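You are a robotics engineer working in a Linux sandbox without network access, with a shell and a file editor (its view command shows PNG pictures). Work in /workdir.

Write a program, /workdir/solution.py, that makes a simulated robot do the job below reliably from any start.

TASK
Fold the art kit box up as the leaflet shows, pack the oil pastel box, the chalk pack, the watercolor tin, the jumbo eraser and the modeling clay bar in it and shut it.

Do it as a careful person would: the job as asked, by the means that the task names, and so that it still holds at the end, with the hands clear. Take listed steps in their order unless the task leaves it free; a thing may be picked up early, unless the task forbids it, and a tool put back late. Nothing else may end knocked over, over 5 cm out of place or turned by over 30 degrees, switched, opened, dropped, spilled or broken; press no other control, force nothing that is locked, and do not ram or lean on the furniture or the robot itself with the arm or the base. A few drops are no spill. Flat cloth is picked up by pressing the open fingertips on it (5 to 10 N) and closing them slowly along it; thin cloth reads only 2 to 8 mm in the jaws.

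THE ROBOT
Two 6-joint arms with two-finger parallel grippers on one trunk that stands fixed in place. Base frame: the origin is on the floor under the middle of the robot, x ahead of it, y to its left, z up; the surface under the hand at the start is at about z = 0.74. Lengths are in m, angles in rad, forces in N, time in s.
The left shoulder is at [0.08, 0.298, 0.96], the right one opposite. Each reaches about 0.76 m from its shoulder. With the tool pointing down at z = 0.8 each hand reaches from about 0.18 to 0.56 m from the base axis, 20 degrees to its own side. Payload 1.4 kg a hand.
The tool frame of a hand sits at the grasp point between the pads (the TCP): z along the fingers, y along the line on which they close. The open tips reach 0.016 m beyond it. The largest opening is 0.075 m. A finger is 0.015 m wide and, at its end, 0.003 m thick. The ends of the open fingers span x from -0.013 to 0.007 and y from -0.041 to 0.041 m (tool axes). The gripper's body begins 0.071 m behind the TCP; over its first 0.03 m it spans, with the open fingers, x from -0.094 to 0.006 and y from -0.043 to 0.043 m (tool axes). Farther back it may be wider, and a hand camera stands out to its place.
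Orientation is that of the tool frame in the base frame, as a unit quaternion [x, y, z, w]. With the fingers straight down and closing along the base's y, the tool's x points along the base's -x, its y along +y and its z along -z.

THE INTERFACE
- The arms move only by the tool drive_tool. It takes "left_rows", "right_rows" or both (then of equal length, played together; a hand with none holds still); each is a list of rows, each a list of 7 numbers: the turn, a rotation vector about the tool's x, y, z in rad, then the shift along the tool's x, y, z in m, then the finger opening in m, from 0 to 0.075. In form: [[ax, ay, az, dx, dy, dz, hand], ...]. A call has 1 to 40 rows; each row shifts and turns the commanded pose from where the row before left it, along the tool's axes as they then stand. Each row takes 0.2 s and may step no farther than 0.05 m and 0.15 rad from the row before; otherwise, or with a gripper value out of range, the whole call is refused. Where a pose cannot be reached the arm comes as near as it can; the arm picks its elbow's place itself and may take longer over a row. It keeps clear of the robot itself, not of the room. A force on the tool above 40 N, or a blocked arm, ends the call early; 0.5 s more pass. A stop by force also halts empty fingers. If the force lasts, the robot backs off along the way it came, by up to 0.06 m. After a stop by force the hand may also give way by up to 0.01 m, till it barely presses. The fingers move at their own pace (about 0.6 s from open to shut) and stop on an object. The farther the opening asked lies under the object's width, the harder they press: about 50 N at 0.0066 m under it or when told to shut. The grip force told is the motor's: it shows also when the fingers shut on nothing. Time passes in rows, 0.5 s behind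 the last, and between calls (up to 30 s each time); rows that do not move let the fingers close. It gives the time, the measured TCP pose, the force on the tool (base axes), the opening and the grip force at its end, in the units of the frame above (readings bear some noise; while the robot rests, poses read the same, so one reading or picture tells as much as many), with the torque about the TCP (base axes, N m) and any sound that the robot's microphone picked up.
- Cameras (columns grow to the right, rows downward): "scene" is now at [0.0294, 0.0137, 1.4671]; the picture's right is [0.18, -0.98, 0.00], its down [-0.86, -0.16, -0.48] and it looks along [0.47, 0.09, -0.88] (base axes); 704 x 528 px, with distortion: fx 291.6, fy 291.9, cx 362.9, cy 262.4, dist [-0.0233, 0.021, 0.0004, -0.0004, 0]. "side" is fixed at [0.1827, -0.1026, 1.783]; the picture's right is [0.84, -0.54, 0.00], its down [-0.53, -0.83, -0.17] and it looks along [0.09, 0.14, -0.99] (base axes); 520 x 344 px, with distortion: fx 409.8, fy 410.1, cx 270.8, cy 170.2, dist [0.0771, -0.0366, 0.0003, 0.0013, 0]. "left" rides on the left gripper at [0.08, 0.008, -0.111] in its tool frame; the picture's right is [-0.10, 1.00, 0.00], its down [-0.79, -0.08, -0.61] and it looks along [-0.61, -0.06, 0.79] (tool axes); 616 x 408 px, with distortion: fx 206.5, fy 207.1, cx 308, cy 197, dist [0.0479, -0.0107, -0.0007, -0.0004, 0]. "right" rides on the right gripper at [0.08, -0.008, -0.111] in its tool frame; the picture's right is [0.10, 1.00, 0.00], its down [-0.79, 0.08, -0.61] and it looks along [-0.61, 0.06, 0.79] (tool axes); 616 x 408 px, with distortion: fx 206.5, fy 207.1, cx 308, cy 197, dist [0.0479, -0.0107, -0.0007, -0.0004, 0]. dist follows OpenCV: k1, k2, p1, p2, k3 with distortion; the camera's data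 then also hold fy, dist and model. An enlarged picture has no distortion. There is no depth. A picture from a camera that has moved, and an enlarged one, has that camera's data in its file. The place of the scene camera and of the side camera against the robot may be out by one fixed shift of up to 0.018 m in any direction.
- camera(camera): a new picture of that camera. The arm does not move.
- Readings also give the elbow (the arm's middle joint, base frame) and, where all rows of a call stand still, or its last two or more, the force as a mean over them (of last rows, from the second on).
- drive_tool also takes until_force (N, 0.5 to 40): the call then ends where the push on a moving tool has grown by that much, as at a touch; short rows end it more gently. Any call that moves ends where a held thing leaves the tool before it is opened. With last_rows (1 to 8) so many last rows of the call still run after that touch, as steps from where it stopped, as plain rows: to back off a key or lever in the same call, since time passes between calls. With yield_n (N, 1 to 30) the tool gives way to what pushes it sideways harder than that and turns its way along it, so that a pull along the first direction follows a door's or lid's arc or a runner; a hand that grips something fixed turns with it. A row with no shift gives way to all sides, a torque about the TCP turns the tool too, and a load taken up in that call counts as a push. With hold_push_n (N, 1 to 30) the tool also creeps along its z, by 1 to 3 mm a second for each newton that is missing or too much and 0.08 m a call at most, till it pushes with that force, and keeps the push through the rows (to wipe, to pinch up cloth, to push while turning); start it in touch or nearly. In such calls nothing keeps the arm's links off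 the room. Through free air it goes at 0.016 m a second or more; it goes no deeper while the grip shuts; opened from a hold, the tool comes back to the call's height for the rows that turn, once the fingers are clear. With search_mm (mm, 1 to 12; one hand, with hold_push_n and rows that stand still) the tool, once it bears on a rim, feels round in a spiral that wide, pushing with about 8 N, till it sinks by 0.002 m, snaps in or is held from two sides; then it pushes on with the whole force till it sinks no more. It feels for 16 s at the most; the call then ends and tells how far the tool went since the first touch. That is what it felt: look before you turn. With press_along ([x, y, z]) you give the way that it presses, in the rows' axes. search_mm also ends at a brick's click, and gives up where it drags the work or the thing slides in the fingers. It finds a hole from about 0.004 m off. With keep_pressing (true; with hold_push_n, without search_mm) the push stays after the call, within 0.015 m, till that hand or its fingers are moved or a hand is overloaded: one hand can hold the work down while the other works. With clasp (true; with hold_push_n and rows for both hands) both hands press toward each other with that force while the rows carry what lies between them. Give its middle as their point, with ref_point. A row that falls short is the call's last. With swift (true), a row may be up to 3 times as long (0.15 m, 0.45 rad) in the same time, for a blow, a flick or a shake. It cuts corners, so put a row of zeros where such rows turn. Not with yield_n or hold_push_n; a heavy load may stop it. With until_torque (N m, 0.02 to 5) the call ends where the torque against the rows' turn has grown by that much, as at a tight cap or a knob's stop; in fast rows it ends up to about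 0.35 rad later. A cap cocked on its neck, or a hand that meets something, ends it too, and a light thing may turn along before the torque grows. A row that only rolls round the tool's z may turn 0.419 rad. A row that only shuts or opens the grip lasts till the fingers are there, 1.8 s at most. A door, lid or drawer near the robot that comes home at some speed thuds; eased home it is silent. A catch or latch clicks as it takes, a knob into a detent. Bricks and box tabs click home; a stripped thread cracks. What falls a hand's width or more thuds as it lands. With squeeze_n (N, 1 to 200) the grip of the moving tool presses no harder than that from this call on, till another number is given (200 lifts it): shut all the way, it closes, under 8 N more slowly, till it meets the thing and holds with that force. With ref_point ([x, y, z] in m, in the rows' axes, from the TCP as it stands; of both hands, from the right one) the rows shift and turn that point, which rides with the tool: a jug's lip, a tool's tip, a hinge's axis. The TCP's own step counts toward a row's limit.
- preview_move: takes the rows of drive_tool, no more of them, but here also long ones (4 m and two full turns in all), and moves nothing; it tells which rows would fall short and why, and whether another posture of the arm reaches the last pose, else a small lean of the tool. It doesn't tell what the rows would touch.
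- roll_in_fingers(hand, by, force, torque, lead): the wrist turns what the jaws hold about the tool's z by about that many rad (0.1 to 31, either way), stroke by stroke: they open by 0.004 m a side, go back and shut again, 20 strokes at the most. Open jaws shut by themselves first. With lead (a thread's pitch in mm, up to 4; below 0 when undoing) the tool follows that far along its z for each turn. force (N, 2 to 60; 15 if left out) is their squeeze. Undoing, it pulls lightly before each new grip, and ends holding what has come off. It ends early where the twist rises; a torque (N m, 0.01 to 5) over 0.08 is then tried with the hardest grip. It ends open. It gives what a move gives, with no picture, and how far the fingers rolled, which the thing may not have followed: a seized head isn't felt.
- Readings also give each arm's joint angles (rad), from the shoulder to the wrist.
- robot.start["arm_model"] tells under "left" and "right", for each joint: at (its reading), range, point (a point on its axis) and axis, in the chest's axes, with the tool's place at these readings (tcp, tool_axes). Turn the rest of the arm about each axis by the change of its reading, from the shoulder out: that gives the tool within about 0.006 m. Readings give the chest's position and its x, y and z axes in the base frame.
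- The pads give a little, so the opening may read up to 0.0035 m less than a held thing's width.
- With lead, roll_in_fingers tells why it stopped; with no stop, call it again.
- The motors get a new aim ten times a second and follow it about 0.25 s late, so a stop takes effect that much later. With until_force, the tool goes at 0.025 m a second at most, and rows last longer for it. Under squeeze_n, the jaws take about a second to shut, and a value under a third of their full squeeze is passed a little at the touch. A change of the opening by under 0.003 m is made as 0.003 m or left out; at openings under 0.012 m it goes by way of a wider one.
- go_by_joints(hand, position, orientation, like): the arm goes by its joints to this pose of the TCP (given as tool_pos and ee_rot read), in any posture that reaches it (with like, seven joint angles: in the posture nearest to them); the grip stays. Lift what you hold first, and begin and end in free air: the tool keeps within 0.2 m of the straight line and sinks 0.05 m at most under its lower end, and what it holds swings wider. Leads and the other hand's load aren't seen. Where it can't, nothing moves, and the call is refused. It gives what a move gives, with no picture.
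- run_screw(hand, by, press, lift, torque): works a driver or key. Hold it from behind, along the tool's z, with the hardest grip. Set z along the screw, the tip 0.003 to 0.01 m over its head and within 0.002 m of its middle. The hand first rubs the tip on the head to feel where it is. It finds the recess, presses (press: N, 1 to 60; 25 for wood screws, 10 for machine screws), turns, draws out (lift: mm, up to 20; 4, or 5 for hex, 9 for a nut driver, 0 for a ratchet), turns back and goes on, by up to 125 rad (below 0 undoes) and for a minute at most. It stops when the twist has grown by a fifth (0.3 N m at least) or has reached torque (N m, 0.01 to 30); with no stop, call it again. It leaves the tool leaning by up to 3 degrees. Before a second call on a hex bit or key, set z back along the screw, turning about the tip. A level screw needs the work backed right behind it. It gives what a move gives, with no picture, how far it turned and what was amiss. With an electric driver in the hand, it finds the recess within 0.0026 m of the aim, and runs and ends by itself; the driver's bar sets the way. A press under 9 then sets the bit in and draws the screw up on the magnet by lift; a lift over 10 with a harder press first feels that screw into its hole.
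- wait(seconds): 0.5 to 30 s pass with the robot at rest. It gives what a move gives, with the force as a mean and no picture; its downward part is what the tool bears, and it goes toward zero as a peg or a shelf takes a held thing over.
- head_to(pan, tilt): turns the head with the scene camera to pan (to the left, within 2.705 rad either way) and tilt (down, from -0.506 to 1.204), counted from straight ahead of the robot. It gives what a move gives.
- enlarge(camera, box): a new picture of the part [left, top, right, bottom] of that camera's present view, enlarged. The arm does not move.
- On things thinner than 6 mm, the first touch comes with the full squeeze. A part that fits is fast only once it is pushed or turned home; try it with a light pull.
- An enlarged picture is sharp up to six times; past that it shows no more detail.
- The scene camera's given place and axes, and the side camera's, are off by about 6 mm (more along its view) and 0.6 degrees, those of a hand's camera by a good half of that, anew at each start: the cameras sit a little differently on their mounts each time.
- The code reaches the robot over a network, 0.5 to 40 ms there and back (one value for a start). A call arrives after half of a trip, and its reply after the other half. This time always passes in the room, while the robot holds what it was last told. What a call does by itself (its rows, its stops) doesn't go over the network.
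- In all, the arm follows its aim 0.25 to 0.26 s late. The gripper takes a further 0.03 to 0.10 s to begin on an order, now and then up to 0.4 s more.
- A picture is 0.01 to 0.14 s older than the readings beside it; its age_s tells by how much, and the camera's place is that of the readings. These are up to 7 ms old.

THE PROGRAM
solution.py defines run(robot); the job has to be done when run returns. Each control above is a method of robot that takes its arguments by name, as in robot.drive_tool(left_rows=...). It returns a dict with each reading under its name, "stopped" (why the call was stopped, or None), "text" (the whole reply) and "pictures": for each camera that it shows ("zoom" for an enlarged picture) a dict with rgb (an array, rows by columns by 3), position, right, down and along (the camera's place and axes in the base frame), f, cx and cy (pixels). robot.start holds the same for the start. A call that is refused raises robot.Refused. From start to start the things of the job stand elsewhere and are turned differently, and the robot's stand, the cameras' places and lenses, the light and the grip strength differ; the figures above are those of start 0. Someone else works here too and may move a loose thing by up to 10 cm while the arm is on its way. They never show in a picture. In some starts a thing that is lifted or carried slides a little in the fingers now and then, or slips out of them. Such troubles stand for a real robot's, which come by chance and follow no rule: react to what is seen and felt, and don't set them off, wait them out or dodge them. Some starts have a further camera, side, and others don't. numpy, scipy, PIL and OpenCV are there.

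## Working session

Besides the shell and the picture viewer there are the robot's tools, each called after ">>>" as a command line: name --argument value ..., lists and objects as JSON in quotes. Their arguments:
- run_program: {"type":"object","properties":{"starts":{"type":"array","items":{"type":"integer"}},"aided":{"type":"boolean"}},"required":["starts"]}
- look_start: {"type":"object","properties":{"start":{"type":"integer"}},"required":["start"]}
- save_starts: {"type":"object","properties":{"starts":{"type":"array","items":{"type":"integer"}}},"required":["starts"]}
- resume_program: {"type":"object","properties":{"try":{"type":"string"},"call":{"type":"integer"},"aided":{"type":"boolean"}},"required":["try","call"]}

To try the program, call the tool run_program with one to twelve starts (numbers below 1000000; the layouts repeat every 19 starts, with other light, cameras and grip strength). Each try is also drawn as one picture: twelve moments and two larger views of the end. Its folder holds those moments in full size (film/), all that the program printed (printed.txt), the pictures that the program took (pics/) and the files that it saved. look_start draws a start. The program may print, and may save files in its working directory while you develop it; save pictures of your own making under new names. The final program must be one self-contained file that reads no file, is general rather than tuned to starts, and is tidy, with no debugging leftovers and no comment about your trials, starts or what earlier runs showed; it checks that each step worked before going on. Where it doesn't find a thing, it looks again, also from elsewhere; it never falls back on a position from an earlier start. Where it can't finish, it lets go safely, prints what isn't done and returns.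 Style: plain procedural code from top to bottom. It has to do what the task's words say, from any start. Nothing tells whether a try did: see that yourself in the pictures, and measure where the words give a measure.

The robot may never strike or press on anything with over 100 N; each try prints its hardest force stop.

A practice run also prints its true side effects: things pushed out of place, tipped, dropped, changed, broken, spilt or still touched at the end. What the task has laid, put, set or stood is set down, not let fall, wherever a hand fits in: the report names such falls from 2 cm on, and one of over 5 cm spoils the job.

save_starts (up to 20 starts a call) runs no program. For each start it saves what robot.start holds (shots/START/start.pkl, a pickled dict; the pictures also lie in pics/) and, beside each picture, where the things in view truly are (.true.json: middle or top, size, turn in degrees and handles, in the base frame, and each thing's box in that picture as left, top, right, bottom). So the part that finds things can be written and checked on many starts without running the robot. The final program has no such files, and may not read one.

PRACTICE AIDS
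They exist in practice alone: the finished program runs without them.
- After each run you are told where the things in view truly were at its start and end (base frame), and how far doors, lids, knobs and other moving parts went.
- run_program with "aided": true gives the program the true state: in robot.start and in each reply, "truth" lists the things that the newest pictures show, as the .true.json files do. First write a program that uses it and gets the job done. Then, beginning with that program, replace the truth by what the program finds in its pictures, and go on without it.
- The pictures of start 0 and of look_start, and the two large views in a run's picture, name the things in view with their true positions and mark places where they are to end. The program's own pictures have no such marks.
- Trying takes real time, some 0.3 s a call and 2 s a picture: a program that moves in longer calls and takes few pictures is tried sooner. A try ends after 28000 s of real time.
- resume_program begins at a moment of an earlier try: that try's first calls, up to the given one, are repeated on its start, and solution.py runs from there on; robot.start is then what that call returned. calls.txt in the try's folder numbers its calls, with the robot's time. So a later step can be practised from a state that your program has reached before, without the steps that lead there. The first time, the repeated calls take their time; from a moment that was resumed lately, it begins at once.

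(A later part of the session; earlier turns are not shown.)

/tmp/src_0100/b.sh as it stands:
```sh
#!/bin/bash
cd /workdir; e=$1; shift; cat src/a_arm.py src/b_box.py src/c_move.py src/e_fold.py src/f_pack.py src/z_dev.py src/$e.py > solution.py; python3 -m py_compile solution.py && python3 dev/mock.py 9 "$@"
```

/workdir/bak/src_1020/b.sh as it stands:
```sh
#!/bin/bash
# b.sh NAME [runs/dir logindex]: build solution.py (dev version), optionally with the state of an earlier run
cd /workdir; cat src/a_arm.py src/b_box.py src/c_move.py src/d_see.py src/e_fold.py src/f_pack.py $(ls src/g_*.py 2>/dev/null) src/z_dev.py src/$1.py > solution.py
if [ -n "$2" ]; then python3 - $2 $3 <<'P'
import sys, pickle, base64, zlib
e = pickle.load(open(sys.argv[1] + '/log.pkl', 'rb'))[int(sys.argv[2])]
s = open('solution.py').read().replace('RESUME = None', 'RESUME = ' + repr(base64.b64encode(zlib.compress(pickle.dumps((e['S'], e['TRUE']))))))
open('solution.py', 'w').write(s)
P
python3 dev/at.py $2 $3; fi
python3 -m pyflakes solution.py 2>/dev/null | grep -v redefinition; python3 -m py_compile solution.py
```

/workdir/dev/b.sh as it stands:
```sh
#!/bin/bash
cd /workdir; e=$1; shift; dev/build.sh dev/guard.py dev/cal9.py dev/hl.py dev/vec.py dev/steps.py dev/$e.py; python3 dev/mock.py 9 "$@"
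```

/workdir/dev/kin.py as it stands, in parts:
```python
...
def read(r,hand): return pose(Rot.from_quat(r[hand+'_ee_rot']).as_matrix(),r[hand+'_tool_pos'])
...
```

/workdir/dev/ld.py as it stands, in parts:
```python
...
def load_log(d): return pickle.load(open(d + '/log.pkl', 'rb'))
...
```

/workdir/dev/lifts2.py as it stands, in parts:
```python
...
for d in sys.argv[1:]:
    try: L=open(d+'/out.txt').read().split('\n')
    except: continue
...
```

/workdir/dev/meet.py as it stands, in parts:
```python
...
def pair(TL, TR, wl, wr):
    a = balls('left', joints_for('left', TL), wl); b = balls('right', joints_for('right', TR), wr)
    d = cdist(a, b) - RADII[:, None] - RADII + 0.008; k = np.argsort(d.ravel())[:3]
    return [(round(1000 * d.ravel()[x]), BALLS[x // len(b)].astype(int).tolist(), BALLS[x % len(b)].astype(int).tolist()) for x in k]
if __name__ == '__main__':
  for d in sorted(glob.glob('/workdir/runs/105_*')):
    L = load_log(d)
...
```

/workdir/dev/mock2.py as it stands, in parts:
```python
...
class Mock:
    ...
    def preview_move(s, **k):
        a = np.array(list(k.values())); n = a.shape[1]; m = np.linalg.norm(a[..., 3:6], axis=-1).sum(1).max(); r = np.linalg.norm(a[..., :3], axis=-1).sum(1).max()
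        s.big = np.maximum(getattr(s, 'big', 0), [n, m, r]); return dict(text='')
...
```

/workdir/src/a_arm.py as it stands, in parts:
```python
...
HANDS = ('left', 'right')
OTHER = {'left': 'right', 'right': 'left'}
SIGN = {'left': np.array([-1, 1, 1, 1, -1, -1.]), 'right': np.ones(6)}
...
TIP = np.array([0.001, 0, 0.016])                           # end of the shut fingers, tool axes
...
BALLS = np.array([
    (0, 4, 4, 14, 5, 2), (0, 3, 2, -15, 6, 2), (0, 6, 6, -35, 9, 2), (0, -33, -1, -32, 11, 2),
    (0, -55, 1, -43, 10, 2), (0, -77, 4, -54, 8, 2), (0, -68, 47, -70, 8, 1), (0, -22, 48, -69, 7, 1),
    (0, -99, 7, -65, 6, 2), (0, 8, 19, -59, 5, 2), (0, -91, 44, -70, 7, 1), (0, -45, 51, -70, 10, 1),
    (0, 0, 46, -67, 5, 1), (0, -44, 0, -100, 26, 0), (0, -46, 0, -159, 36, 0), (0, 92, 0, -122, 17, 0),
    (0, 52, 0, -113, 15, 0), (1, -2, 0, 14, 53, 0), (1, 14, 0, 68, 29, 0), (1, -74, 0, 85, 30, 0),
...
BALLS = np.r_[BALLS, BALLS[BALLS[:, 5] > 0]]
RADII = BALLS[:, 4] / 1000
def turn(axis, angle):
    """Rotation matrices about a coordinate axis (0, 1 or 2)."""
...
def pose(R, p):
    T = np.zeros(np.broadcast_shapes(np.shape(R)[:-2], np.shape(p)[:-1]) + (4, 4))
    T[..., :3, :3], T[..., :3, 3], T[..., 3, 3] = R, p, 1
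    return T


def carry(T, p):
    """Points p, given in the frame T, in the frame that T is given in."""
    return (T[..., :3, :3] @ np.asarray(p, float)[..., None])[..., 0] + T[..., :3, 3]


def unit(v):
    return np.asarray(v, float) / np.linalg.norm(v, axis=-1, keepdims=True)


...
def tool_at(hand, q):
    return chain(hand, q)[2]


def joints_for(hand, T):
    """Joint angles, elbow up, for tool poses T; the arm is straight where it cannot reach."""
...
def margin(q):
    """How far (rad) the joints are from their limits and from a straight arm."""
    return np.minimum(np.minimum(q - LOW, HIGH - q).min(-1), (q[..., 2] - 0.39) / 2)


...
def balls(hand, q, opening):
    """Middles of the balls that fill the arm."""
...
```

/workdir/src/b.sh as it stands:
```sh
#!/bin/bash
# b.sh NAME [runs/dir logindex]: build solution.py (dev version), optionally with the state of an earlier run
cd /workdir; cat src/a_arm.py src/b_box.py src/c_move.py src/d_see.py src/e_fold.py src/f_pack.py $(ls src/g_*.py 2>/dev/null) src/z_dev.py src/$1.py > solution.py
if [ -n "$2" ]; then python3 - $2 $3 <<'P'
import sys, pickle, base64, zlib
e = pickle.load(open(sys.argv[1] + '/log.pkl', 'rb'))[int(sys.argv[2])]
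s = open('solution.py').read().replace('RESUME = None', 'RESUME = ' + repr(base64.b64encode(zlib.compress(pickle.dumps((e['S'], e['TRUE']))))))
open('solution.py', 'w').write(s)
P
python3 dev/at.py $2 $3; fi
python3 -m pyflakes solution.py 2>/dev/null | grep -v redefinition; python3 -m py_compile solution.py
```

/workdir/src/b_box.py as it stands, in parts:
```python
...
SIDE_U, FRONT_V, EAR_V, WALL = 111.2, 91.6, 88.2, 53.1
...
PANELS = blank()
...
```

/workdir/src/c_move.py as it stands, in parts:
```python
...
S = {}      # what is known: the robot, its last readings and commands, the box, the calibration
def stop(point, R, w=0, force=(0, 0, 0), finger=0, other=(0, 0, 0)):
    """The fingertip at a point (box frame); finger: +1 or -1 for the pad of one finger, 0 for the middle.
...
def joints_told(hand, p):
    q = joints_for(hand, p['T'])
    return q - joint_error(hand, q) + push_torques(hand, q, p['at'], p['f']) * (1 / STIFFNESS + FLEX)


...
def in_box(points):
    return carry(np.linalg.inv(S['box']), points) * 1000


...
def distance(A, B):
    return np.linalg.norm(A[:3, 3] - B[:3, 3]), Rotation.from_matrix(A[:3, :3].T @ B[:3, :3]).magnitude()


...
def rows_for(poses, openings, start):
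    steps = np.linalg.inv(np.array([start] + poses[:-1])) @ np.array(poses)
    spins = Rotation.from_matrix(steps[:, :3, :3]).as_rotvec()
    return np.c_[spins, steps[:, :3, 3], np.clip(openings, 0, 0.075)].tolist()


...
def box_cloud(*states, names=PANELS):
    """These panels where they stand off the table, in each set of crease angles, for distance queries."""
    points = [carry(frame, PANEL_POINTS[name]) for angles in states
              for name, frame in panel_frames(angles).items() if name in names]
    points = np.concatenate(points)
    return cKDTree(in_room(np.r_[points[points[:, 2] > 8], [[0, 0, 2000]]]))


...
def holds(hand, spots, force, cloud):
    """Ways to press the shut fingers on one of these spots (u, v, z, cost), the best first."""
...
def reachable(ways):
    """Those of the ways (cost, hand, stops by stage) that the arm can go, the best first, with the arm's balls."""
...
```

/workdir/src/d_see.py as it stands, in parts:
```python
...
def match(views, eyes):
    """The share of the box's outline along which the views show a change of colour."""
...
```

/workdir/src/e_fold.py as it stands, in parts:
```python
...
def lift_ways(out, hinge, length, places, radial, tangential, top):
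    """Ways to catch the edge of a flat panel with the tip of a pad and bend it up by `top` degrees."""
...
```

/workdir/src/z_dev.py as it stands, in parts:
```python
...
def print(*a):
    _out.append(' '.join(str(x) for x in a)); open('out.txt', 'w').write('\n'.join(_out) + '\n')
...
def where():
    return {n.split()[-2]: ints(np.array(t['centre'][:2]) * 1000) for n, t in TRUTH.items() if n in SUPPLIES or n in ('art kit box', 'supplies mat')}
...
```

View /workdir/dev/fp.png

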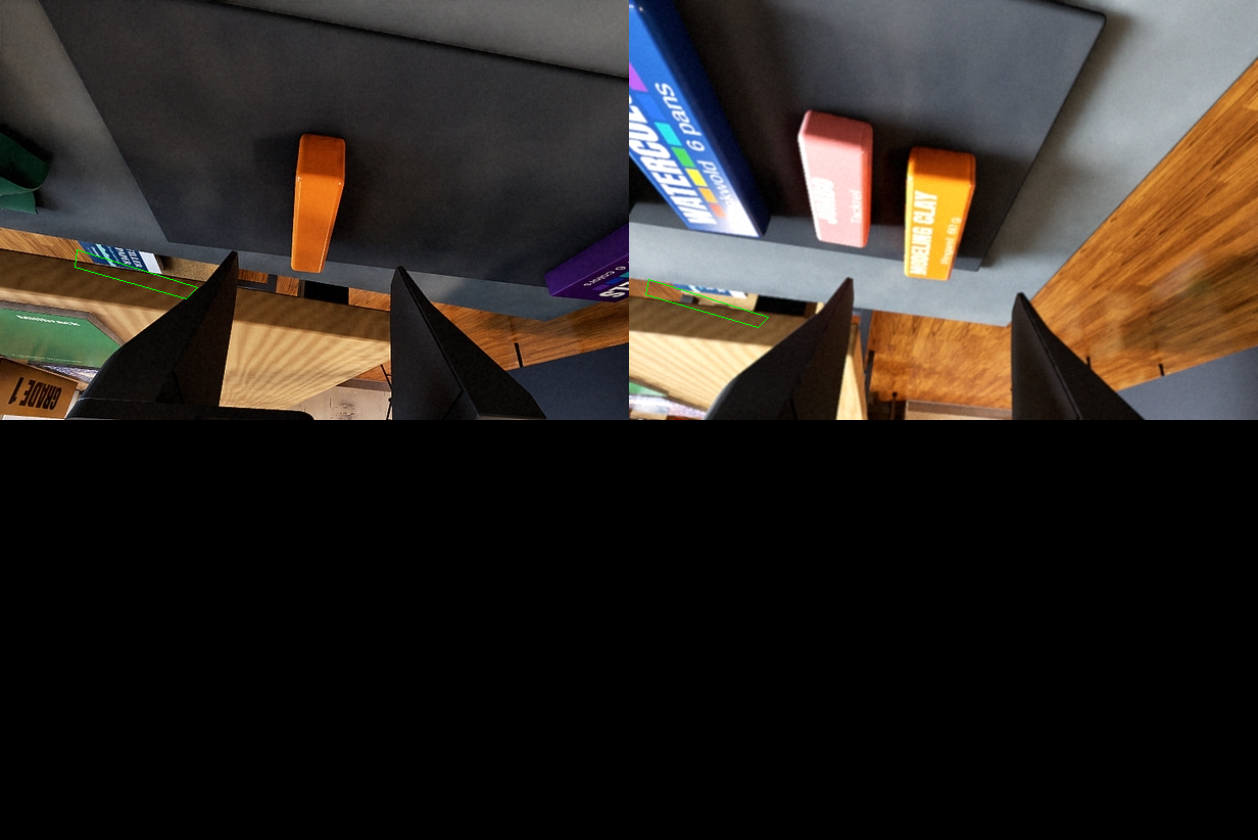

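```bash
cd /workdir && cat > dev/meet2.py <<'E'
exec(open('/workdir/dev/meet.py').read().replace("__name__ == '__main__'", 'False'))
for d in sorted(glob.glob('/workdir/runs/105_*')):
    L = load_log(d); txt = open(d + '/out.txt').read().split('\n')
    for j, l in enumerate(txt):
        m = re.match(r'trouble: (\d+) no way for the arms: (\w+) hand would fall short: row (\d+).*?short by ([\d.]+)', l)
        ok = re.match(r'(\d+) feel .*\|l \[-1[67]', l)
        if not m and not ok: continue
        i = int((m or ok)[1]) - (0 if m else 3); S.update(copy.deepcopy(L[i]['S'])); aim = dict(S['aim'])
        hand = min(HANDS, key=lambda h: in_box(carry(aim[h]['T'], aim[h]['at']))[0]); holder = OTHER[hand]
        ways = lift_ways(-U, SIDE_U, 52.6, (-60, -30, 0, 30, 60), 9.5, 5.5, 42)
        _, _, stops = min([w for w in ways if w[1] == hand], key=lambda w: sum(distance(w[2]['near'][0]['T'], aim[hand]['T'])))
        T = np.linalg.inv(S['box']) @ aim[holder]['T']; spot = carry(T, TIP) * 1000; spot[2] = 3 + S['floor'][holder]
        held = stop(spot, T[:3, :3], force=-6 * U - 18 * Z); out = []
        for p in stops['land'] + stops['push'] + stops['fold']:
            P = {hand: tool_at(hand, joints_told(hand, p)), holder: tool_at(holder, joints_told(holder, held))}
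            w = {hand: 0.075, holder: 0}; out.append(pair(P['left'], P['right'], w['left'], w['right'])[0])
        k = int(m[3]) - 2 if m else np.argmin([o[0] for o in out])
        print(d[-8:], i, 'HIT' if m else 'ok ', m[3] if m else '', m[4] if m else '', [o[0] for o in out], out[k][1:])
E
python3 dev/meet2.py | cut -c1-200
```

```text
5_start0 80 ok    [27, 23, 23, 39, 33, 31, 31, 32, 33, 34] ([0, 52, 0, -113, 15, 0], [0, 92, 0, -122, 17, 0])
_start10 89 ok    [54, 50, 22, 34, 31, 28, 26, 25, 24, 24] ([0, 4, 4, 14, 5, 2], [0, 8, 19, -59, 5, 2])
_start10 101 ok    [63, 62, 26, 44, 39, 34, 32, 30, 29, 28] ([0, 4, 4, 14, 5, 2], [0, 0, 46, -67, 5, 1])
_start13 50 HIT 6 0.009 [41, 36, 33, 27, 23, 21, 22, 21, 20, 19] ([1, -84, 19, 79, 18, 1], [2, -2, 0, 6, 70, 0])
_start13 57 HIT 6 0.011 [41, 36, 33, 27, 23, 21, 22, 21, 20, 19] ([1, -84, 19, 79, 18, 1], [2, -2, 0, 6, 70, 0])
_start13 64 ok    [48, 48, 37, 36, 30, 26, 26, 26, 27, 29] ([0, 4, 4, 14, 5, 2], [1, -2, 0, 14, 53, 0])
_start13 116 ok    [53, 51, 23, 26, 28, 26, 25, 26, 26, 27] ([0, 4, 4, 14, 5, 2], [0, 52, 0, -113, 15, 0])
_start13 128 ok    [36, 29, 14, 23, 18, 19, 21, 19, 18, 16] ([0, 6, 6, -35, 9, 2], [0, 52, 0, -113, 15, 0])
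_start14 56 ok    [61, 65, 27, 30, 33, 31, 31, 32, 33, 34] ([0, 4, 4, 14, 5, 2], [0, -22, 48, -69, 7, 1])
_start15 56 ok    [37, 43, 13, 16, 16, 16, 17, 19, 20, 21] ([0, 4, 4, 14, 5, 2], [0, 52, 0, -113, 15, 0])
_start15 70 HIT 6 0.013 [35, 40, 24, 19, 17, 17, 18, 20, 21, 23] ([1, -84, 19, 79, 18, 1], [2, -2, 0, 6, 70, 0])
_start15 77 HIT 6 0.005 [38, 41, 12, 21, 16, 15, 17, 19, 21, 24] ([1, -84, 19, 79, 18, 1], [2, -2, 0, 6, 70, 0])
_start15 84 HIT 6 0.015 [37, 33, 17, 23, 19, 18, 20, 21, 21, 21] ([1, -84, 19, 79, 18, 1], [2, -2, 0, 6, 70, 0])
_start15 92 HIT 6 0.013 [35, 42, 19, 15, 12, 12, 13, 15, 16, 14] ([1, -68, 0, 53, 36, 0], [2, -2, 0, 6, 70, 0])
_start15 105 ok    [43, 50, 14, 15, 13, 12, 13, 15, 14, 10] ([0, 4, 4, 14, 5, 2], [0, 52, 0, -113, 15, 0])
_start15 131 ok    [23, 18, 30, 43, 43, 42, 43, 44, 45, 47] ([0, -99, 7, -65, 6, 2], [0, 92, 0, -122, 17, 0])
_start15 190 HIT 2 0.114 [-78, -74, -72, -74, -71, -70, -69, -67, -66, -65] ([2, -60, 0, 120, 37, 0], [2, -2, 0, 6, 70, 0])
_start16 84 HIT 10 0.004 [41, 37, 18, 20, 15, 13, 12, 13, 13, 14] ([1, -68, 0, 53, 36, 0], [2, -2, 0, 6, 70, 0])
_start16 91 HIT 7 0.01 [44, 47, 28, 32, 33, 34, 34, 34, 34, 34] ([2, -2, 0, 6, 70, 0], [1, -84, 19, 79, 18, 1])
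_start16 104 HIT 7 0.009 [56, 58, 26, 25, 21, 19, 19, 20, 20, 21] ([1, -84, 19, 79, 18, 1], [2, -2, 0, 6, 70, 0])
_start16 118 ok    [22, 18, 22, 36, 31, 29, 30, 30, 31, 32] ([0, 52, 0, -113, 15, 0], [0, 92, 0, -122, 17, 0])
_start18 50 ok    [36, 31, 32, 29, 28, 28, 27, 26, 25, 23] ([1, -74, 0, 85, 30, 0], [2, -60, 0, 120, 37, 0])
5_start3 50 HIT 6 0.003 [49, 49, 35, 34, 31, 30, 28, 27, 26, 24] ([1, -84, 19, 79, 18, 1], [2, -2, 0, 6, 70, 0])
5_start3 57 HIT 6 0.013 [49, 50, 33, 28, 25, 24, 22, 21, 20, 20] ([1, -84, 19, 79, 18, 1], [2, -2, 0, 6, 70, 0])
5_start3 115 ok    [40, 43, 32, 25, 24, 20, 19, 19, 20, 21] ([1, -84, 19, 79, 18, 1], [2, -2, 0, 6, 70, 0])
5_start3 135 ok    [52, 48, 23, 27, 22, 19, 19, 19, 20, 19] ([1, -68, 0, 53, 36, 0], [2, -2, 0, 6, 70, 0])
5_start4 90 ok    [43, 47, 15, 16, 15, 13, 13, 13, 13, 12] ([0, 4, 4, 14, 5, 2], [0, 52, 0, -113, 15, 0])
5_start6 91 ok    [72, 70, 26, 32, 33, 33, 32, 31, 29, 28] ([0, 4, 4, 14, 5, 2], [0, 0, 46, -67, 5, 1])
5_start7 84 HIT 10 0.003 [47, 43, 22, 24, 24, 20, 20, 20, 20, 21] ([1, -84, 19, 79, 18, 1], [2, -2, 0, 6, 70, 0])
5_start7 91 ok    [45, 43, 17, 23, 18, 15, 15, 15, 15, 16] ([1, -68, 0, 53, 36, 0], [2, -2, 0, 6, 70, 0])
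5_start7 105 ok    [51, 47, 19, 16, 17, 18, 17, 15, 14, 12] ([0, 4, 4, 14, 5, 2], [0, 52, 0, -113, 15, 0])
5_start9 84 HIT 11 0.004 [50, 46, 23, 20, 15, 14, 13, 13, 14, 15] ([1, -68, 0, 53, 36, 0], [2, -2, 0, 6, 70, 0])
5_start9 91 HIT 11 0.004 [50, 46, 23, 20, 15, 13, 13, 13, 14, 15] ([1, -68, 0, 53, 36, 0], [2, -2, 0, 6, 70, 0])
5_start9 98 HIT 11 0.004 [50, 46, 23, 20, 15, 13, 13, 13, 14, 15] ([1, -68, 0, 53, 36, 0], [2, -2, 0, 6, 70, 0])
5_start9 111 ok    [45, 41, 18, 28, 22, 20, 19, 20, 18, 17] ([1, -84, 19, 79, 18, 1], [2, -60, 0, 120, 37, 0])
5_start9 137 ok    [54, 51, 14, 15, 20, 23, 23, 23, 24, 22] ([0, 4, 4, 14, 5, 2], [0, 52, 0, -113, 15, 0])
```

```bash
cd /workdir && cat dev/guard.py | head -60; echo ------; cat dev/guardfit2.py | head -50; ls src/x*.py | xargs grep -l preview
```

```text
BALLS=np.array([(0,4,4,14,4,2),(0,3,2,-15,6,2),(0,6,6,-35,10,2),(0,-39,9,-27,9,2),(0,-92,22,-53,7,2),(0,4,26,-63,6,2),(0,-89,58,-63,10,1),(0,7,59,-54,9,1),
 (0,-44,0,-105,32,0),(0,-45,0,-153,36,0),(0,88,4,-120,20,1),(0,35,0,-112,10,0),(1,-3,3,15,50,1),(1,13,0,64,29,0),(1,-71,0,78,35,0),(1,-67,0,51,36,0),(2,-58,0,206,47,0),(2,-60,0,150,35,0),(2,-60,0,100,35,0)],float)
def balls(h,T,w):
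    q=ik(h,T); pts,ax,_=chain(h,q); R3=rz(SIGN[h][0]*q[0])@ry(q[1]+q[2])
    F=np.array([T,pose(R3@ry(q[3]),pts[3]),pose(R3,pts[2])])
    P=np.r_[BALLS,BALLS[BALLS[:,5]>0]]; c=P[:,1:4]/1000; c[:,1]+=(P[:,5]==2)*w/2; c[len(BALLS):,1]*=-1
    G=F[P[:,0].astype(int)]
    return np.einsum('kij,kj->ki',G[:,:3,:3],c)+G[:,:3,3],P[:,4]/1000
def body_gap(h,T,w):
    c,r=balls(h,T,w); dx=c[:,0]-0.160; dz=c[:,2]-0.869
    return (np.where((dx>0)&(dz>0),np.hypot(dx,dz),np.maximum(dx,dz))-r).min()
def arm_gap(TL,wl,TR,wr):
    a,ra=balls('left',TL,wl); b,rb=balls('right',TR,wr)
    return (np.linalg.norm(a[:,None]-b[None],axis=2)-ra[:,None]-rb[None]).min()+0.008
------
import pickle,glob,re,collections,sys
exec(open('src/a_arm.py').read())
np.set_printoptions(precision=3,suppress=True,linewidth=200)
D=pickle.load(open(sorted(glob.glob('runs/*/guard.pkl'))[-1],'rb'))
X=[]
for q,w,t,h in D:
    m=re.search(r'\(row (\d+): the arm would meet the other arm; short by ([\d.]+)',t)
    if m and int(m[1])>4 and t.startswith(h):
        i=int(m[1])-1; f=min(float(m[2])/0.012,1); X.append(({k:q[k][i]*(1-f)+f*q[k][i-1] for k in q},w,1))
    elif 'every row' in t: X+=[({k:q[k][i] for k in q},w,0) for i in (7,9,10)]
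Q={h:np.array([x[0][h] for x in X]) for h in HANDS}; W={h:np.array([x[1][h] for x in X]) for h in HANDS}; hit=np.array([x[2] for x in X])==1
C={h:balls(h,Q[h],W[h]) for h in HANDS}; d=np.linalg.norm(C['left'][:,:,None]-C['right'][:,None],axis=-1)-RADII-RADII[:,None]+0.008; g=d.min((1,2))
if __name__=='__main__':
    print(len(D),hit.sum(),np.percentile(g[hit]*1000,[0,2,10,50,90,98,100]),np.percentile(g[~hit]*1000,[0,2,10,50]))
    for k in np.argsort(-g*hit)[:10]: a,b=np.unravel_index(d[k].argmin(),d[k].shape); print(g[k].round(3),BALLS[a,:5],BALLS[b,:5])
    print(collections.Counter(re.search(r'\(row (\d+)',t)[1] if 'short' in t else t[:20] for q,w,t,h in D))
src/x10.py
src/x3.py
src/x7.py
```

```bash
cd /workdir && cat src/x7.py; ls runs/*/guard.pkl
```

```text
def where():
    return {n.split()[-2]: ints(np.array(t['centre'][:2]) * 1000) for n, t in TRUTH.items() if n in SUPPLIES or n in ('art kit box', 'supplies mat')}
def main():
    print(where()); t0 = time.time()
    views, (x, eyes) = calibrate()
    call('camera', camera='scene'); B = true_box(); d = np.linalg.inv(B) @ S['box']
    print('t', S['reading']['time'], round(time.time() - t0), 'box err', d[:2, 3] * 1000, np.degrees(d[1, 0]).round(2), 'scene', x[3:9].round(1))
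    for k in (9, 27): print(x[k:k + 6].round(1), x[k + 6:k + 12].round(2), x[k + 12:k + 18].round(1))
    print('nudges', np.abs(x[45:].reshape(-1, 6)).max(0), 'fit', [round(float(support(v, S['box'], angle_row(), e[0], 2, np.arange(len(RIM))))) for v, e in zip(views, eyes)])
    print(where())
    table_view(); take_view('scene', np.array([TRUTH[n]['centre'] for n in SUPPLIES if n in TRUTH])[:, None].repeat(2, 1).reshape(-1, 3) + np.tile([[0.05, 0.08, 0], [-0.05, -0.08, 0]], (len([n for n in SUPPLIES if n in TRUTH]), 1)))
    for hand, spots in (('right', [(-60, -60), (60, -200)]), ('left', [(-60, 60)])):
        for u, v in spots:
            H = holds(hand, [(u, v, CARD, 0)], -5 * Z, box_cloud(S['angles']))
            if not len(H['R']): continue
            travel({hand: stop(H['spot'][0] + 20 * Z, H['R'][0]), OTHER[hand]: parked(OTHER[hand])}); take_view(hand, box_points())
            hold = press_on(hand, H['spot'][0], H['R'][0], -5 * Z); st('touch', [hand]); move(hand, hold(0 * Z), raised(hold(0 * Z), 20))
    for name in ('watercolor tin', 'jumbo eraser'):
        t = TRUTH[name]; R = axes(-Z, -U if 1 else heading(t['yaw']))
        along = heading(t['yaw']); R = max((axes(-Z, s * along) for s in (1, -1)), key=lambda R: margin(joints_for('left', pose(R, np.add(t['centre'], 0.06 * Z)))))
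        p = dict(T=pose(R, np.add(t['centre'], 0.06 * Z)), w=0.06, f=np.zeros(6), at=TIP)
        if margin(joints_for('left', p['T'])) < 0.05 or trunk_gap(balls('left', joints_for('left', p['T']), 0.06)) < 0.01: continue
        travel({'left': p}); take_view('left', grid([-0.07, 0.07], [-0.07, 0.07], [0]) + t['centre'])
        move('left', raised(p, -35)); take_view('left', grid([-0.07, 0.07], [-0.07, 0.07], [0]) + t['centre'])
    for y in (0.05, 0.12, 0.2):
        out = []
        for lean, w in ((0, 0.072), (20, 0.072), (0, 0.04)):
            R = axes(swing(lean, -Z, -U), -V); P = [pose(R, [0.30, y, 0.80])] + [pose(R, [0.26 - 0.004 * k, y, 0.765]) for k in range(32)]
            a = S['robot'].preview_move(left_rows=rows_for(P, [w] * len(P), S['told']['left']))['text']; m = re.search(r'row (\d+): ([^;)]*)', a)
            k = int(m[1]) - 1 if m else -1
            out.append((round(P[k][0, 3], 3), m[2][-12:] if m else None, round(float(trunk_gap(balls('left', joints_for('left', P[k]), w))), 3)))
        print('guard', y, out)
    travel({h: parked(h) for h in HANDS}); table_view(); print(where())
runs/039_start9/guard.pkl
runs/040_start9/guard.pkl
```

```bash
cd /workdir && cat > src/x16.py <<'E'
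def main():
    rng = np.random.default_rng(int(abs(S['reading']['left_tool_pos'][0]) * 1e4) + int(abs(S['reading']['right_tool_pos'][1]) * 1e4)); D = []; t0 = time.time()
    S['angles'] = {n: 0 for n in PANELS}; S['leaflet'] = pose(np.eye(3), [0.9, 0, 0.74]); link = BALLS[:, 0]
    mask = (link[:, None] == 1) & (link >= 2) | (link[:, None] >= 2) & (link == 1)
    q0 = {h: joints_for(h, S['told'][h]) for h in HANDS}
    while len(D) < 170 and time.time() - t0 < 150:
        S['box'] = pose(turn(2, np.radians(rng.uniform(-32, 10))), [rng.uniform(0.36, 0.48), rng.uniform(-0.24, -0.05), 0.74])
        out = U if rng.random() < 0.35 else -U
        hand = 'right' if out[0] > 0 else 'left' if rng.random() < 0.85 else 'right'
        ways = [w for w in lift_ways(out, SIDE_U, 52.6, (rng.uniform(-60, 60),), 9.5, 5.5, 46) if w[1] == hand]
        try: ways = reachable(ways)
        except Trouble: continue
        stops = ways[rng.integers(len(ways))][2]; p = stops['fold'][rng.integers(7)]; v = in_box(carry(p['T'], p['at']))[1]
        force = 6 * out - 18 * Z; H = holds(OTHER[hand], [(rng.uniform(-45, 45), v + rng.uniform(-30, 30), 3, 0)], force, box_cloud(S['angles']))
        if not len(H['R']): continue
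        qa = joints_told(hand, p); a = balls(hand, qa, 0.075); n = 0
        for k in rng.permutation(len(H['R']))[:150]:
            d = cdist(a, H['balls'][1, k]) - RADII - RADII[:, None] + 0.008
            if not (0.015 < d[mask].min() < 0.06 and d[~mask].min() > 0.015): continue
            qb = joints_told(OTHER[hand], stop(H['spot'][k], H['R'][k], force=force))
            i, j = np.unravel_index(np.where(mask, d, 1).argmin(), d.shape); way = unit(unit(H['balls'][1, k][j] - a[i]) + 0.3 * rng.normal(size=3))
            T = tool_at(hand, qa); Ts = [pose(T[:3, :3], T[:3, 3] + way * s) for s in np.arange(-0.03, 0.051, 0.01)]
            qs = joints_for(hand, np.array(Ts))
            if margin(qs).min() < 0.02: continue
            q = {hand: qs, OTHER[hand]: np.tile(qb, (len(qs), 1))}
            for h in HANDS:
                wide = q[h][0] + [(0.7 if h == 'left' else -0.7) * SIGN[h][0], 0, 0, 0, 0, 0]
                up = wide.copy(); up[1] -= 0.2
                q[h] = np.r_[np.linspace(q0[h], up, 4)[1:], [wide, (wide + q[h][0]) / 2], q[h]]
            w = {hand: 0.075, OTHER[hand]: 0}
            try: t = S['robot'].preview_move(**{h + '_rows': rows_for(list(tool_at(h, q[h])), [w[h]] * len(q[h]), S['told'][h]) for h in HANDS})['text']
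            except S['robot'].Refused as e: t = 'refused ' + str(e)
            D.append((q, w, t, hand)); n += 1
            if n == 2: break
    pickle.dump(D, open('guard.pkl', 'wb')); print(len(D), time.time() - t0)
E
src/b.sh x16; sed -n '/^def begin/,$p' src/d_see.py
```

```text
def begin(robot):
    S.update(robot=robot, reading=robot.start, told={}, aim={}, slip={}, box=pose(np.eye(3), [0.42, -0.12, TABLE]),
             angles=dict.fromkeys(PANELS, 0), offset=dict.fromkeys(HANDS, np.zeros(6)), sag=dict.fromkeys(HANDS, SAG),
             floor=dict.fromkeys(HANDS, 0), skew=dict.fromkeys(HANDS, np.eye(4)), supplies={}, packed=set(), missed=set(), failures=0, adrift=True, dice=np.random.default_rng(0))
    S['lens'] = {camera: dict(f=p['f'], cx=p['cx'], cy=p['cy'], size=np.array(p['rgb'].shape[1::-1]))
                 for camera, p in robot.start['pictures'].items()}
    S['mount'] = {h: np.linalg.inv(read_pose(h)) @ camera_pose(robot.start['pictures'][h]) for h in HANDS}
    for h in HANDS:
        start_from_reading(h)
```

>>> run_program --starts '[9,5,8]' --aided true

```text
start 9: the program ran to its end; ended at 29 s after 97 calls; force stops 0; side effects: none; picture: runs/106_start9/film.png
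truly, at the start (base frame, m): art kit box middle [0.394, -0.123, 0.741], turned 172.0 degrees; oil pastel box middle [0.494, 0.243, 0.754], turned -76.0 degrees; art kit box inside top [0.394, -0.125, 0.743], turned 172.0 degrees; chalk pack middle [0.416, 0.239, 0.755], turned -80.0 degrees; watercolor tin middle [0.347, 0.213, 0.753], turned -76.0 degrees; jumbo eraser middle [0.281, 0.212, 0.754], turned -80.0 degrees; modeling clay bar middle [0.227, 0.188, 0.755], turned -76.0 degrees; art kit box right side middle [0.257, -0.105, 0.741], turned to 0.0 degrees (shut 90.0, open 0.0); art kit box right front ear middle [0.273, 0.012, 0.741], turned to -0.0 degrees (shut 90.0, open 0.0); art kit box front wall middle [0.41, -0.006, 0.741], turned to -0.0 degrees (shut 90.0, open 0.0); art kit box wall top middle [0.414, 0.024, 0.741], turned to -0.0 degrees (shut 90.0, open 0.0); supplies mat middle [0.366, 0.223, 0.742], turned -78.0 degrees; art kit box right back ear middle [0.242, -0.221, 0.741], turned to 0.0 degrees (shut 90.0, open 0.0); art kit box inner wall middle [0.418, 0.053, 0.741], turned to -0.0 degrees (shut 90.0, open 0.0); art kit box back wall middle [0.378, -0.24, 0.741], turned to -0.0 degrees (shut 90.0, open 0.0); art kit box left front ear middle [0.546, -0.025, 0.741], turned to -0.0 degrees (shut 90.0, open 0.0)
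truly, at the end (base frame, m): art kit box middle [0.394, -0.123, 0.741], turned 172.0 degrees; oil pastel box middle [0.494, 0.243, 0.754], turned -76.0 degrees; art kit box inside top [0.394, -0.125, 0.743], turned 172.0 degrees; chalk pack middle [0.416, 0.239, 0.755], turned -80.0 degrees; watercolor tin middle [0.347, 0.213, 0.753], turned -76.0 degrees; jumbo eraser middle [0.281, 0.212, 0.754], turned -80.0 degrees; modeling clay bar middle [0.227, 0.188, 0.755], turned -76.0 degrees; art kit box right side middle [0.257, -0.105, 0.741], turned to 0.0 degrees (shut 90.0, open 0.0); art kit box right front ear middle [0.273, 0.012, 0.741], turned to -0.0 degrees (shut 90.0, open 0.0); art kit box front wall middle [0.41, -0.006, 0.741], turned to -0.0 degrees (shut 90.0, open 0.0); art kit box wall top middle [0.414, 0.024, 0.741], turned to -0.0 degrees (shut 90.0, open 0.0); supplies mat middle [0.366, 0.223, 0.742], turned -78.0 degrees; art kit box right back ear middle [0.242, -0.221, 0.741], turned to 0.0 degrees (shut 90.0, open 0.0); art kit box inner wall middle [0.418, 0.053, 0.741], turned to -0.0 degrees (shut 90.0, open 0.0); art kit box back wall middle [0.378, -0.24, 0.741], turned to -0.0 degrees (shut 90.0, open 0.0); art kit box left front ear middle [0.546, -0.025, 0.741], turned to -0.0 degrees (shut 90.0, open 0.0)
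truly, parts that move: art kit box right side turns from 90 (shut) to 0 (open) degrees: 0 at the start, 0 to 0 on the way, 0 at the end; art kit box right front ear turns from 90 (shut) to 0 (open) degrees: -0 at the start, -0 to -0 on the way, -0 at the end; art kit box front wall turns from 90 (shut) to 0 (open) degrees: -0 at the start, -0 to -0 on the way, -0 at the end; art kit box wall top turns from 90 (shut) to 0 (open) degrees: -0 at the start, -0 to -0 on the way, -0 at the end; art kit box right back ear turns from 90 (shut) to 0 (open) degrees: 0 at the start, 0 to 0 on the way, 0 at the end; art kit box inner wall turns from 90 (shut) to 0 (open) degrees: -0 at the start, -0 to -0 on the way, -0 at the end; art kit box back wall turns from 90 (shut) to 0 (open) degrees: -0 at the start, -0 to -0 on the way, -0 at the end; art kit box left front ear turns from 90 (shut) to 0 (open) degrees: -0 at the start, -0 to -0 on the way, -0 at the end

start 5: the program ran to its end; ended at 27 s after 102 calls; force stops 0; side effects: none; picture: runs/106_start5/film.png
truly, at the start (base frame, m): art kit box middle [0.388, -0.118, 0.741], turned -166.0 degrees; oil pastel box middle [0.542, 0.198, 0.754], turned -78.0 degrees; art kit box inside top [0.388, -0.12, 0.743], turned -166.0 degrees; chalk pack middle [0.463, 0.196, 0.755], turned -82.0 degrees; watercolor tin middle [0.393, 0.171, 0.753], turned -78.0 degrees; jumbo eraser middle [0.328, 0.172, 0.754], turned -82.0 degrees; modeling clay bar middle [0.273, 0.15, 0.755], turned -78.0 degrees; art kit box right front ear middle [0.225, -0.038, 0.741], turned to -0.0 degrees (shut 90.0, open 0.0); art kit box right side middle [0.254, -0.152, 0.741], turned to 0.0 degrees (shut 90.0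, open 0.0); art kit box front wall middle [0.359, -0.004, 0.741], turned to -0.0 degrees (shut 90.0, open 0.0); art kit box wall top middle [0.351, 0.025, 0.741], turned to -0.0 degrees (shut 90.0, open 0.0); art kit box inner wall middle [0.344, 0.054, 0.741], turned to -0.0 degrees (shut 90.0, open 0.0); art kit box right back ear middle [0.283, -0.266, 0.741], turned to 0.0 degrees (shut 90.0, open 0.0); supplies mat middle [0.413, 0.181, 0.742], turned -80.0 degrees; art kit box back wall middle [0.417, -0.233, 0.741], turned to -0.0 degrees (shut 90.0, open 0.0); art kit box left front ear middle [0.493, 0.029, 0.741], turned to -0.0 degrees (shut 90.0, open 0.0)
truly, at the end (base frame, m): art kit box middle [0.388, -0.118, 0.741], turned -166.0 degrees; oil pastel box middle [0.542, 0.198, 0.754], turned -78.0 degrees; art kit box inside top [0.388, -0.12, 0.743], turned -166.0 degrees; chalk pack middle [0.463, 0.196, 0.755], turned -82.0 degrees; watercolor tin middle [0.393, 0.171, 0.753], turned -78.0 degrees; jumbo eraser middle [0.328, 0.172, 0.754], turned -82.0 degrees; modeling clay bar middle [0.273, 0.15, 0.755], turned -78.0 degrees; art kit box right front ear middle [0.225, -0.038, 0.741], turned to -0.0 degrees (shut 90.0, open 0.0); art kit box right side middle [0.254, -0.152, 0.741], turned to 0.0 degrees (shut 90.0, open 0.0); art kit box front wall middle [0.359, -0.004, 0.741], turned to -0.0 degrees (shut 90.0, open 0.0); art kit box wall top middle [0.351, 0.025, 0.741], turned to -0.0 degrees (shut 90.0, open 0.0); art kit box inner wall middle [0.344, 0.054, 0.741], turned to -0.0 degrees (shut 90.0, open 0.0); art kit box right back ear middle [0.283, -0.266, 0.741], turned to 0.0 degrees (shut 90.0, open 0.0); supplies mat middle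 [0.413, 0.181, 0.742], turned -80.0 degrees; art kit box back wall middle [0.417, -0.233, 0.741], turned to -0.0 degrees (shut 90.0, open 0.0); art kit box left front ear middle [0.493, 0.029, 0.741], turned to -0.0 degrees (shut 90.0, open 0.0)
truly, parts that move: art kit box right front ear turns from 90 (shut) to 0 (open) degrees: -0 at the start, -0 to -0 on the way, -0 at the end; art kit box right side turns from 90 (shut) to 0 (open) degrees: 0 at the start, 0 to 0 on the way, 0 at the end; art kit box front wall turns from 90 (shut) to 0 (open) degrees: -0 at the start, -0 to -0 on the way, -0 at the end; art kit box wall top turns from 90 (shut) to 0 (open) degrees: -0 at the start, -0 to -0 on the way, -0 at the end; art kit box inner wall turns from 90 (shut) to 0 (open) degrees: -0 at the start, -0 to -0 on the way, -0 at the end; art kit box right back ear turns from 90 (shut) to 0 (open) degrees: 0 at the start, 0 to 0 on the way, 0 at the end; art kit box back wall turns from 90 (shut) to 0 (open) degrees: -0 at the start, -0 to -0 on the way, -0 at the end; art kit box left front ear turns from 90 (shut) to 0 (open) degrees: -0 at the start, -0 to -0 on the way, -0 at the end

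start 8: the program ran to its end; ended at 30 s after 105 calls; force stops 0; side effects: none; picture: runs/106_start8/film.png
truly, at the start (base frame, m): art kit box middle [0.413, -0.118, 0.741], turned 170.0 degrees; oil pastel box middle [0.568, 0.261, 0.754], turned -78.0 degrees; art kit box inside top [0.412, -0.119, 0.743], turned 170.0 degrees; chalk pack middle [0.489, 0.26, 0.755], turned -82.0 degrees; watercolor tin middle [0.419, 0.236, 0.753], turned -78.0 degrees; jumbo eraser middle [0.354, 0.237, 0.754], turned -82.0 degrees; modeling clay bar middle [0.299, 0.215, 0.755], turned -78.0 degrees; art kit box right side middle [0.276, -0.094, 0.741], turned to 0.0 degrees (shut 90.0, open 0.0); art kit box right front ear middle [0.297, 0.022, 0.741], turned to -0.0 degrees (shut 90.0, open 0.0); supplies mat middle [0.439, 0.245, 0.742], turned -80.0 degrees; art kit box right back ear middle [0.257, -0.21, 0.741], turned to 0.0 degrees (shut 90.0, open 0.0); art kit box front wall middle [0.433, -0.001, 0.741], turned to -0.0 degrees (shut 90.0, open 0.0); art kit box wall top middle [0.438, 0.028, 0.741], turned to -0.0 degrees (shut 90.0, open 0.0); art kit box back wall middle [0.392, -0.234, 0.741], turned to -0.0 degrees (shut 90.0, open 0.0); art kit box inner wall middle [0.443, 0.057, 0.741], turned to -0.0 degrees (shut 90.0, open 0.0); art kit box right lid wing middle [0.247, -0.327, 0.741], turned to 0.0 degrees (shut 90.0, open 0.0)
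truly, at the end (base frame, m): art kit box middle [0.413, -0.118, 0.741], turned 170.0 degrees; oil pastel box middle [0.568, 0.261, 0.754], turned -78.0 degrees; art kit box inside top [0.412, -0.119, 0.743], turned 170.0 degrees; chalk pack middle [0.489, 0.26, 0.755], turned -82.0 degrees; watercolor tin middle [0.419, 0.236, 0.753], turned -78.0 degrees; jumbo eraser middle [0.354, 0.237, 0.754], turned -82.0 degrees; modeling clay bar middle [0.299, 0.215, 0.755], turned -78.0 degrees; art kit box right side middle [0.276, -0.094, 0.741], turned to 0.0 degrees (shut 90.0, open 0.0); art kit box right front ear middle [0.297, 0.022, 0.741], turned to -0.0 degrees (shut 90.0, open 0.0); supplies mat middle [0.439, 0.245, 0.742], turned -80.0 degrees; art kit box right back ear middle [0.257, -0.21, 0.741], turned to 0.0 degrees (shut 90.0, open 0.0); art kit box front wall middle [0.433, -0.001, 0.741], turned to -0.0 degrees (shut 90.0, open 0.0); art kit box wall top middle [0.438, 0.028, 0.741], turned to -0.0 degrees (shut 90.0, open 0.0); art kit box back wall middle [0.392, -0.234, 0.741], turned to -0.0 degrees (shut 90.0, open 0.0); art kit box inner wall middle [0.443, 0.057, 0.741], turned to -0.0 degrees (shut 90.0, open 0.0); art kit box right lid wing middle [0.247, -0.327, 0.741], turned to 0.0 degrees (shut 90.0, open 0.0)
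truly, parts that move: art kit box right side turns from 90 (shut) to 0 (open) degrees: 0 at the start, 0 to 0 on the way, 0 at the end; art kit box right front ear turns from 90 (shut) to 0 (open) degrees: -0 at the start, -0 to -0 on the way, -0 at the end; art kit box right back ear turns from 90 (shut) to 0 (open) degrees: 0 at the start, 0 to 0 on the way, 0 at the end; art kit box front wall turns from 90 (shut) to 0 (open) degrees: -0 at the start, -0 to -0 on the way, -0 at the end; art kit box wall top turns from 90 (shut) to 0 (open) degrees: -0 at the start, -0 to -0 on the way, -0 at the end; art kit box back wall turns from 90 (shut) to 0 (open) degrees: -0 at the start, -0 to -0 on the way, -0 at the end; art kit box inner wall turns from 90 (shut) to 0 (open) degrees: -0 at the start, -0 to -0 on the way, -0 at the end; art kit box right lid wing turns from 90 (shut) to 0 (open) degrees: 0 at the start, 0 to 0 on the way, 0 at the end
```

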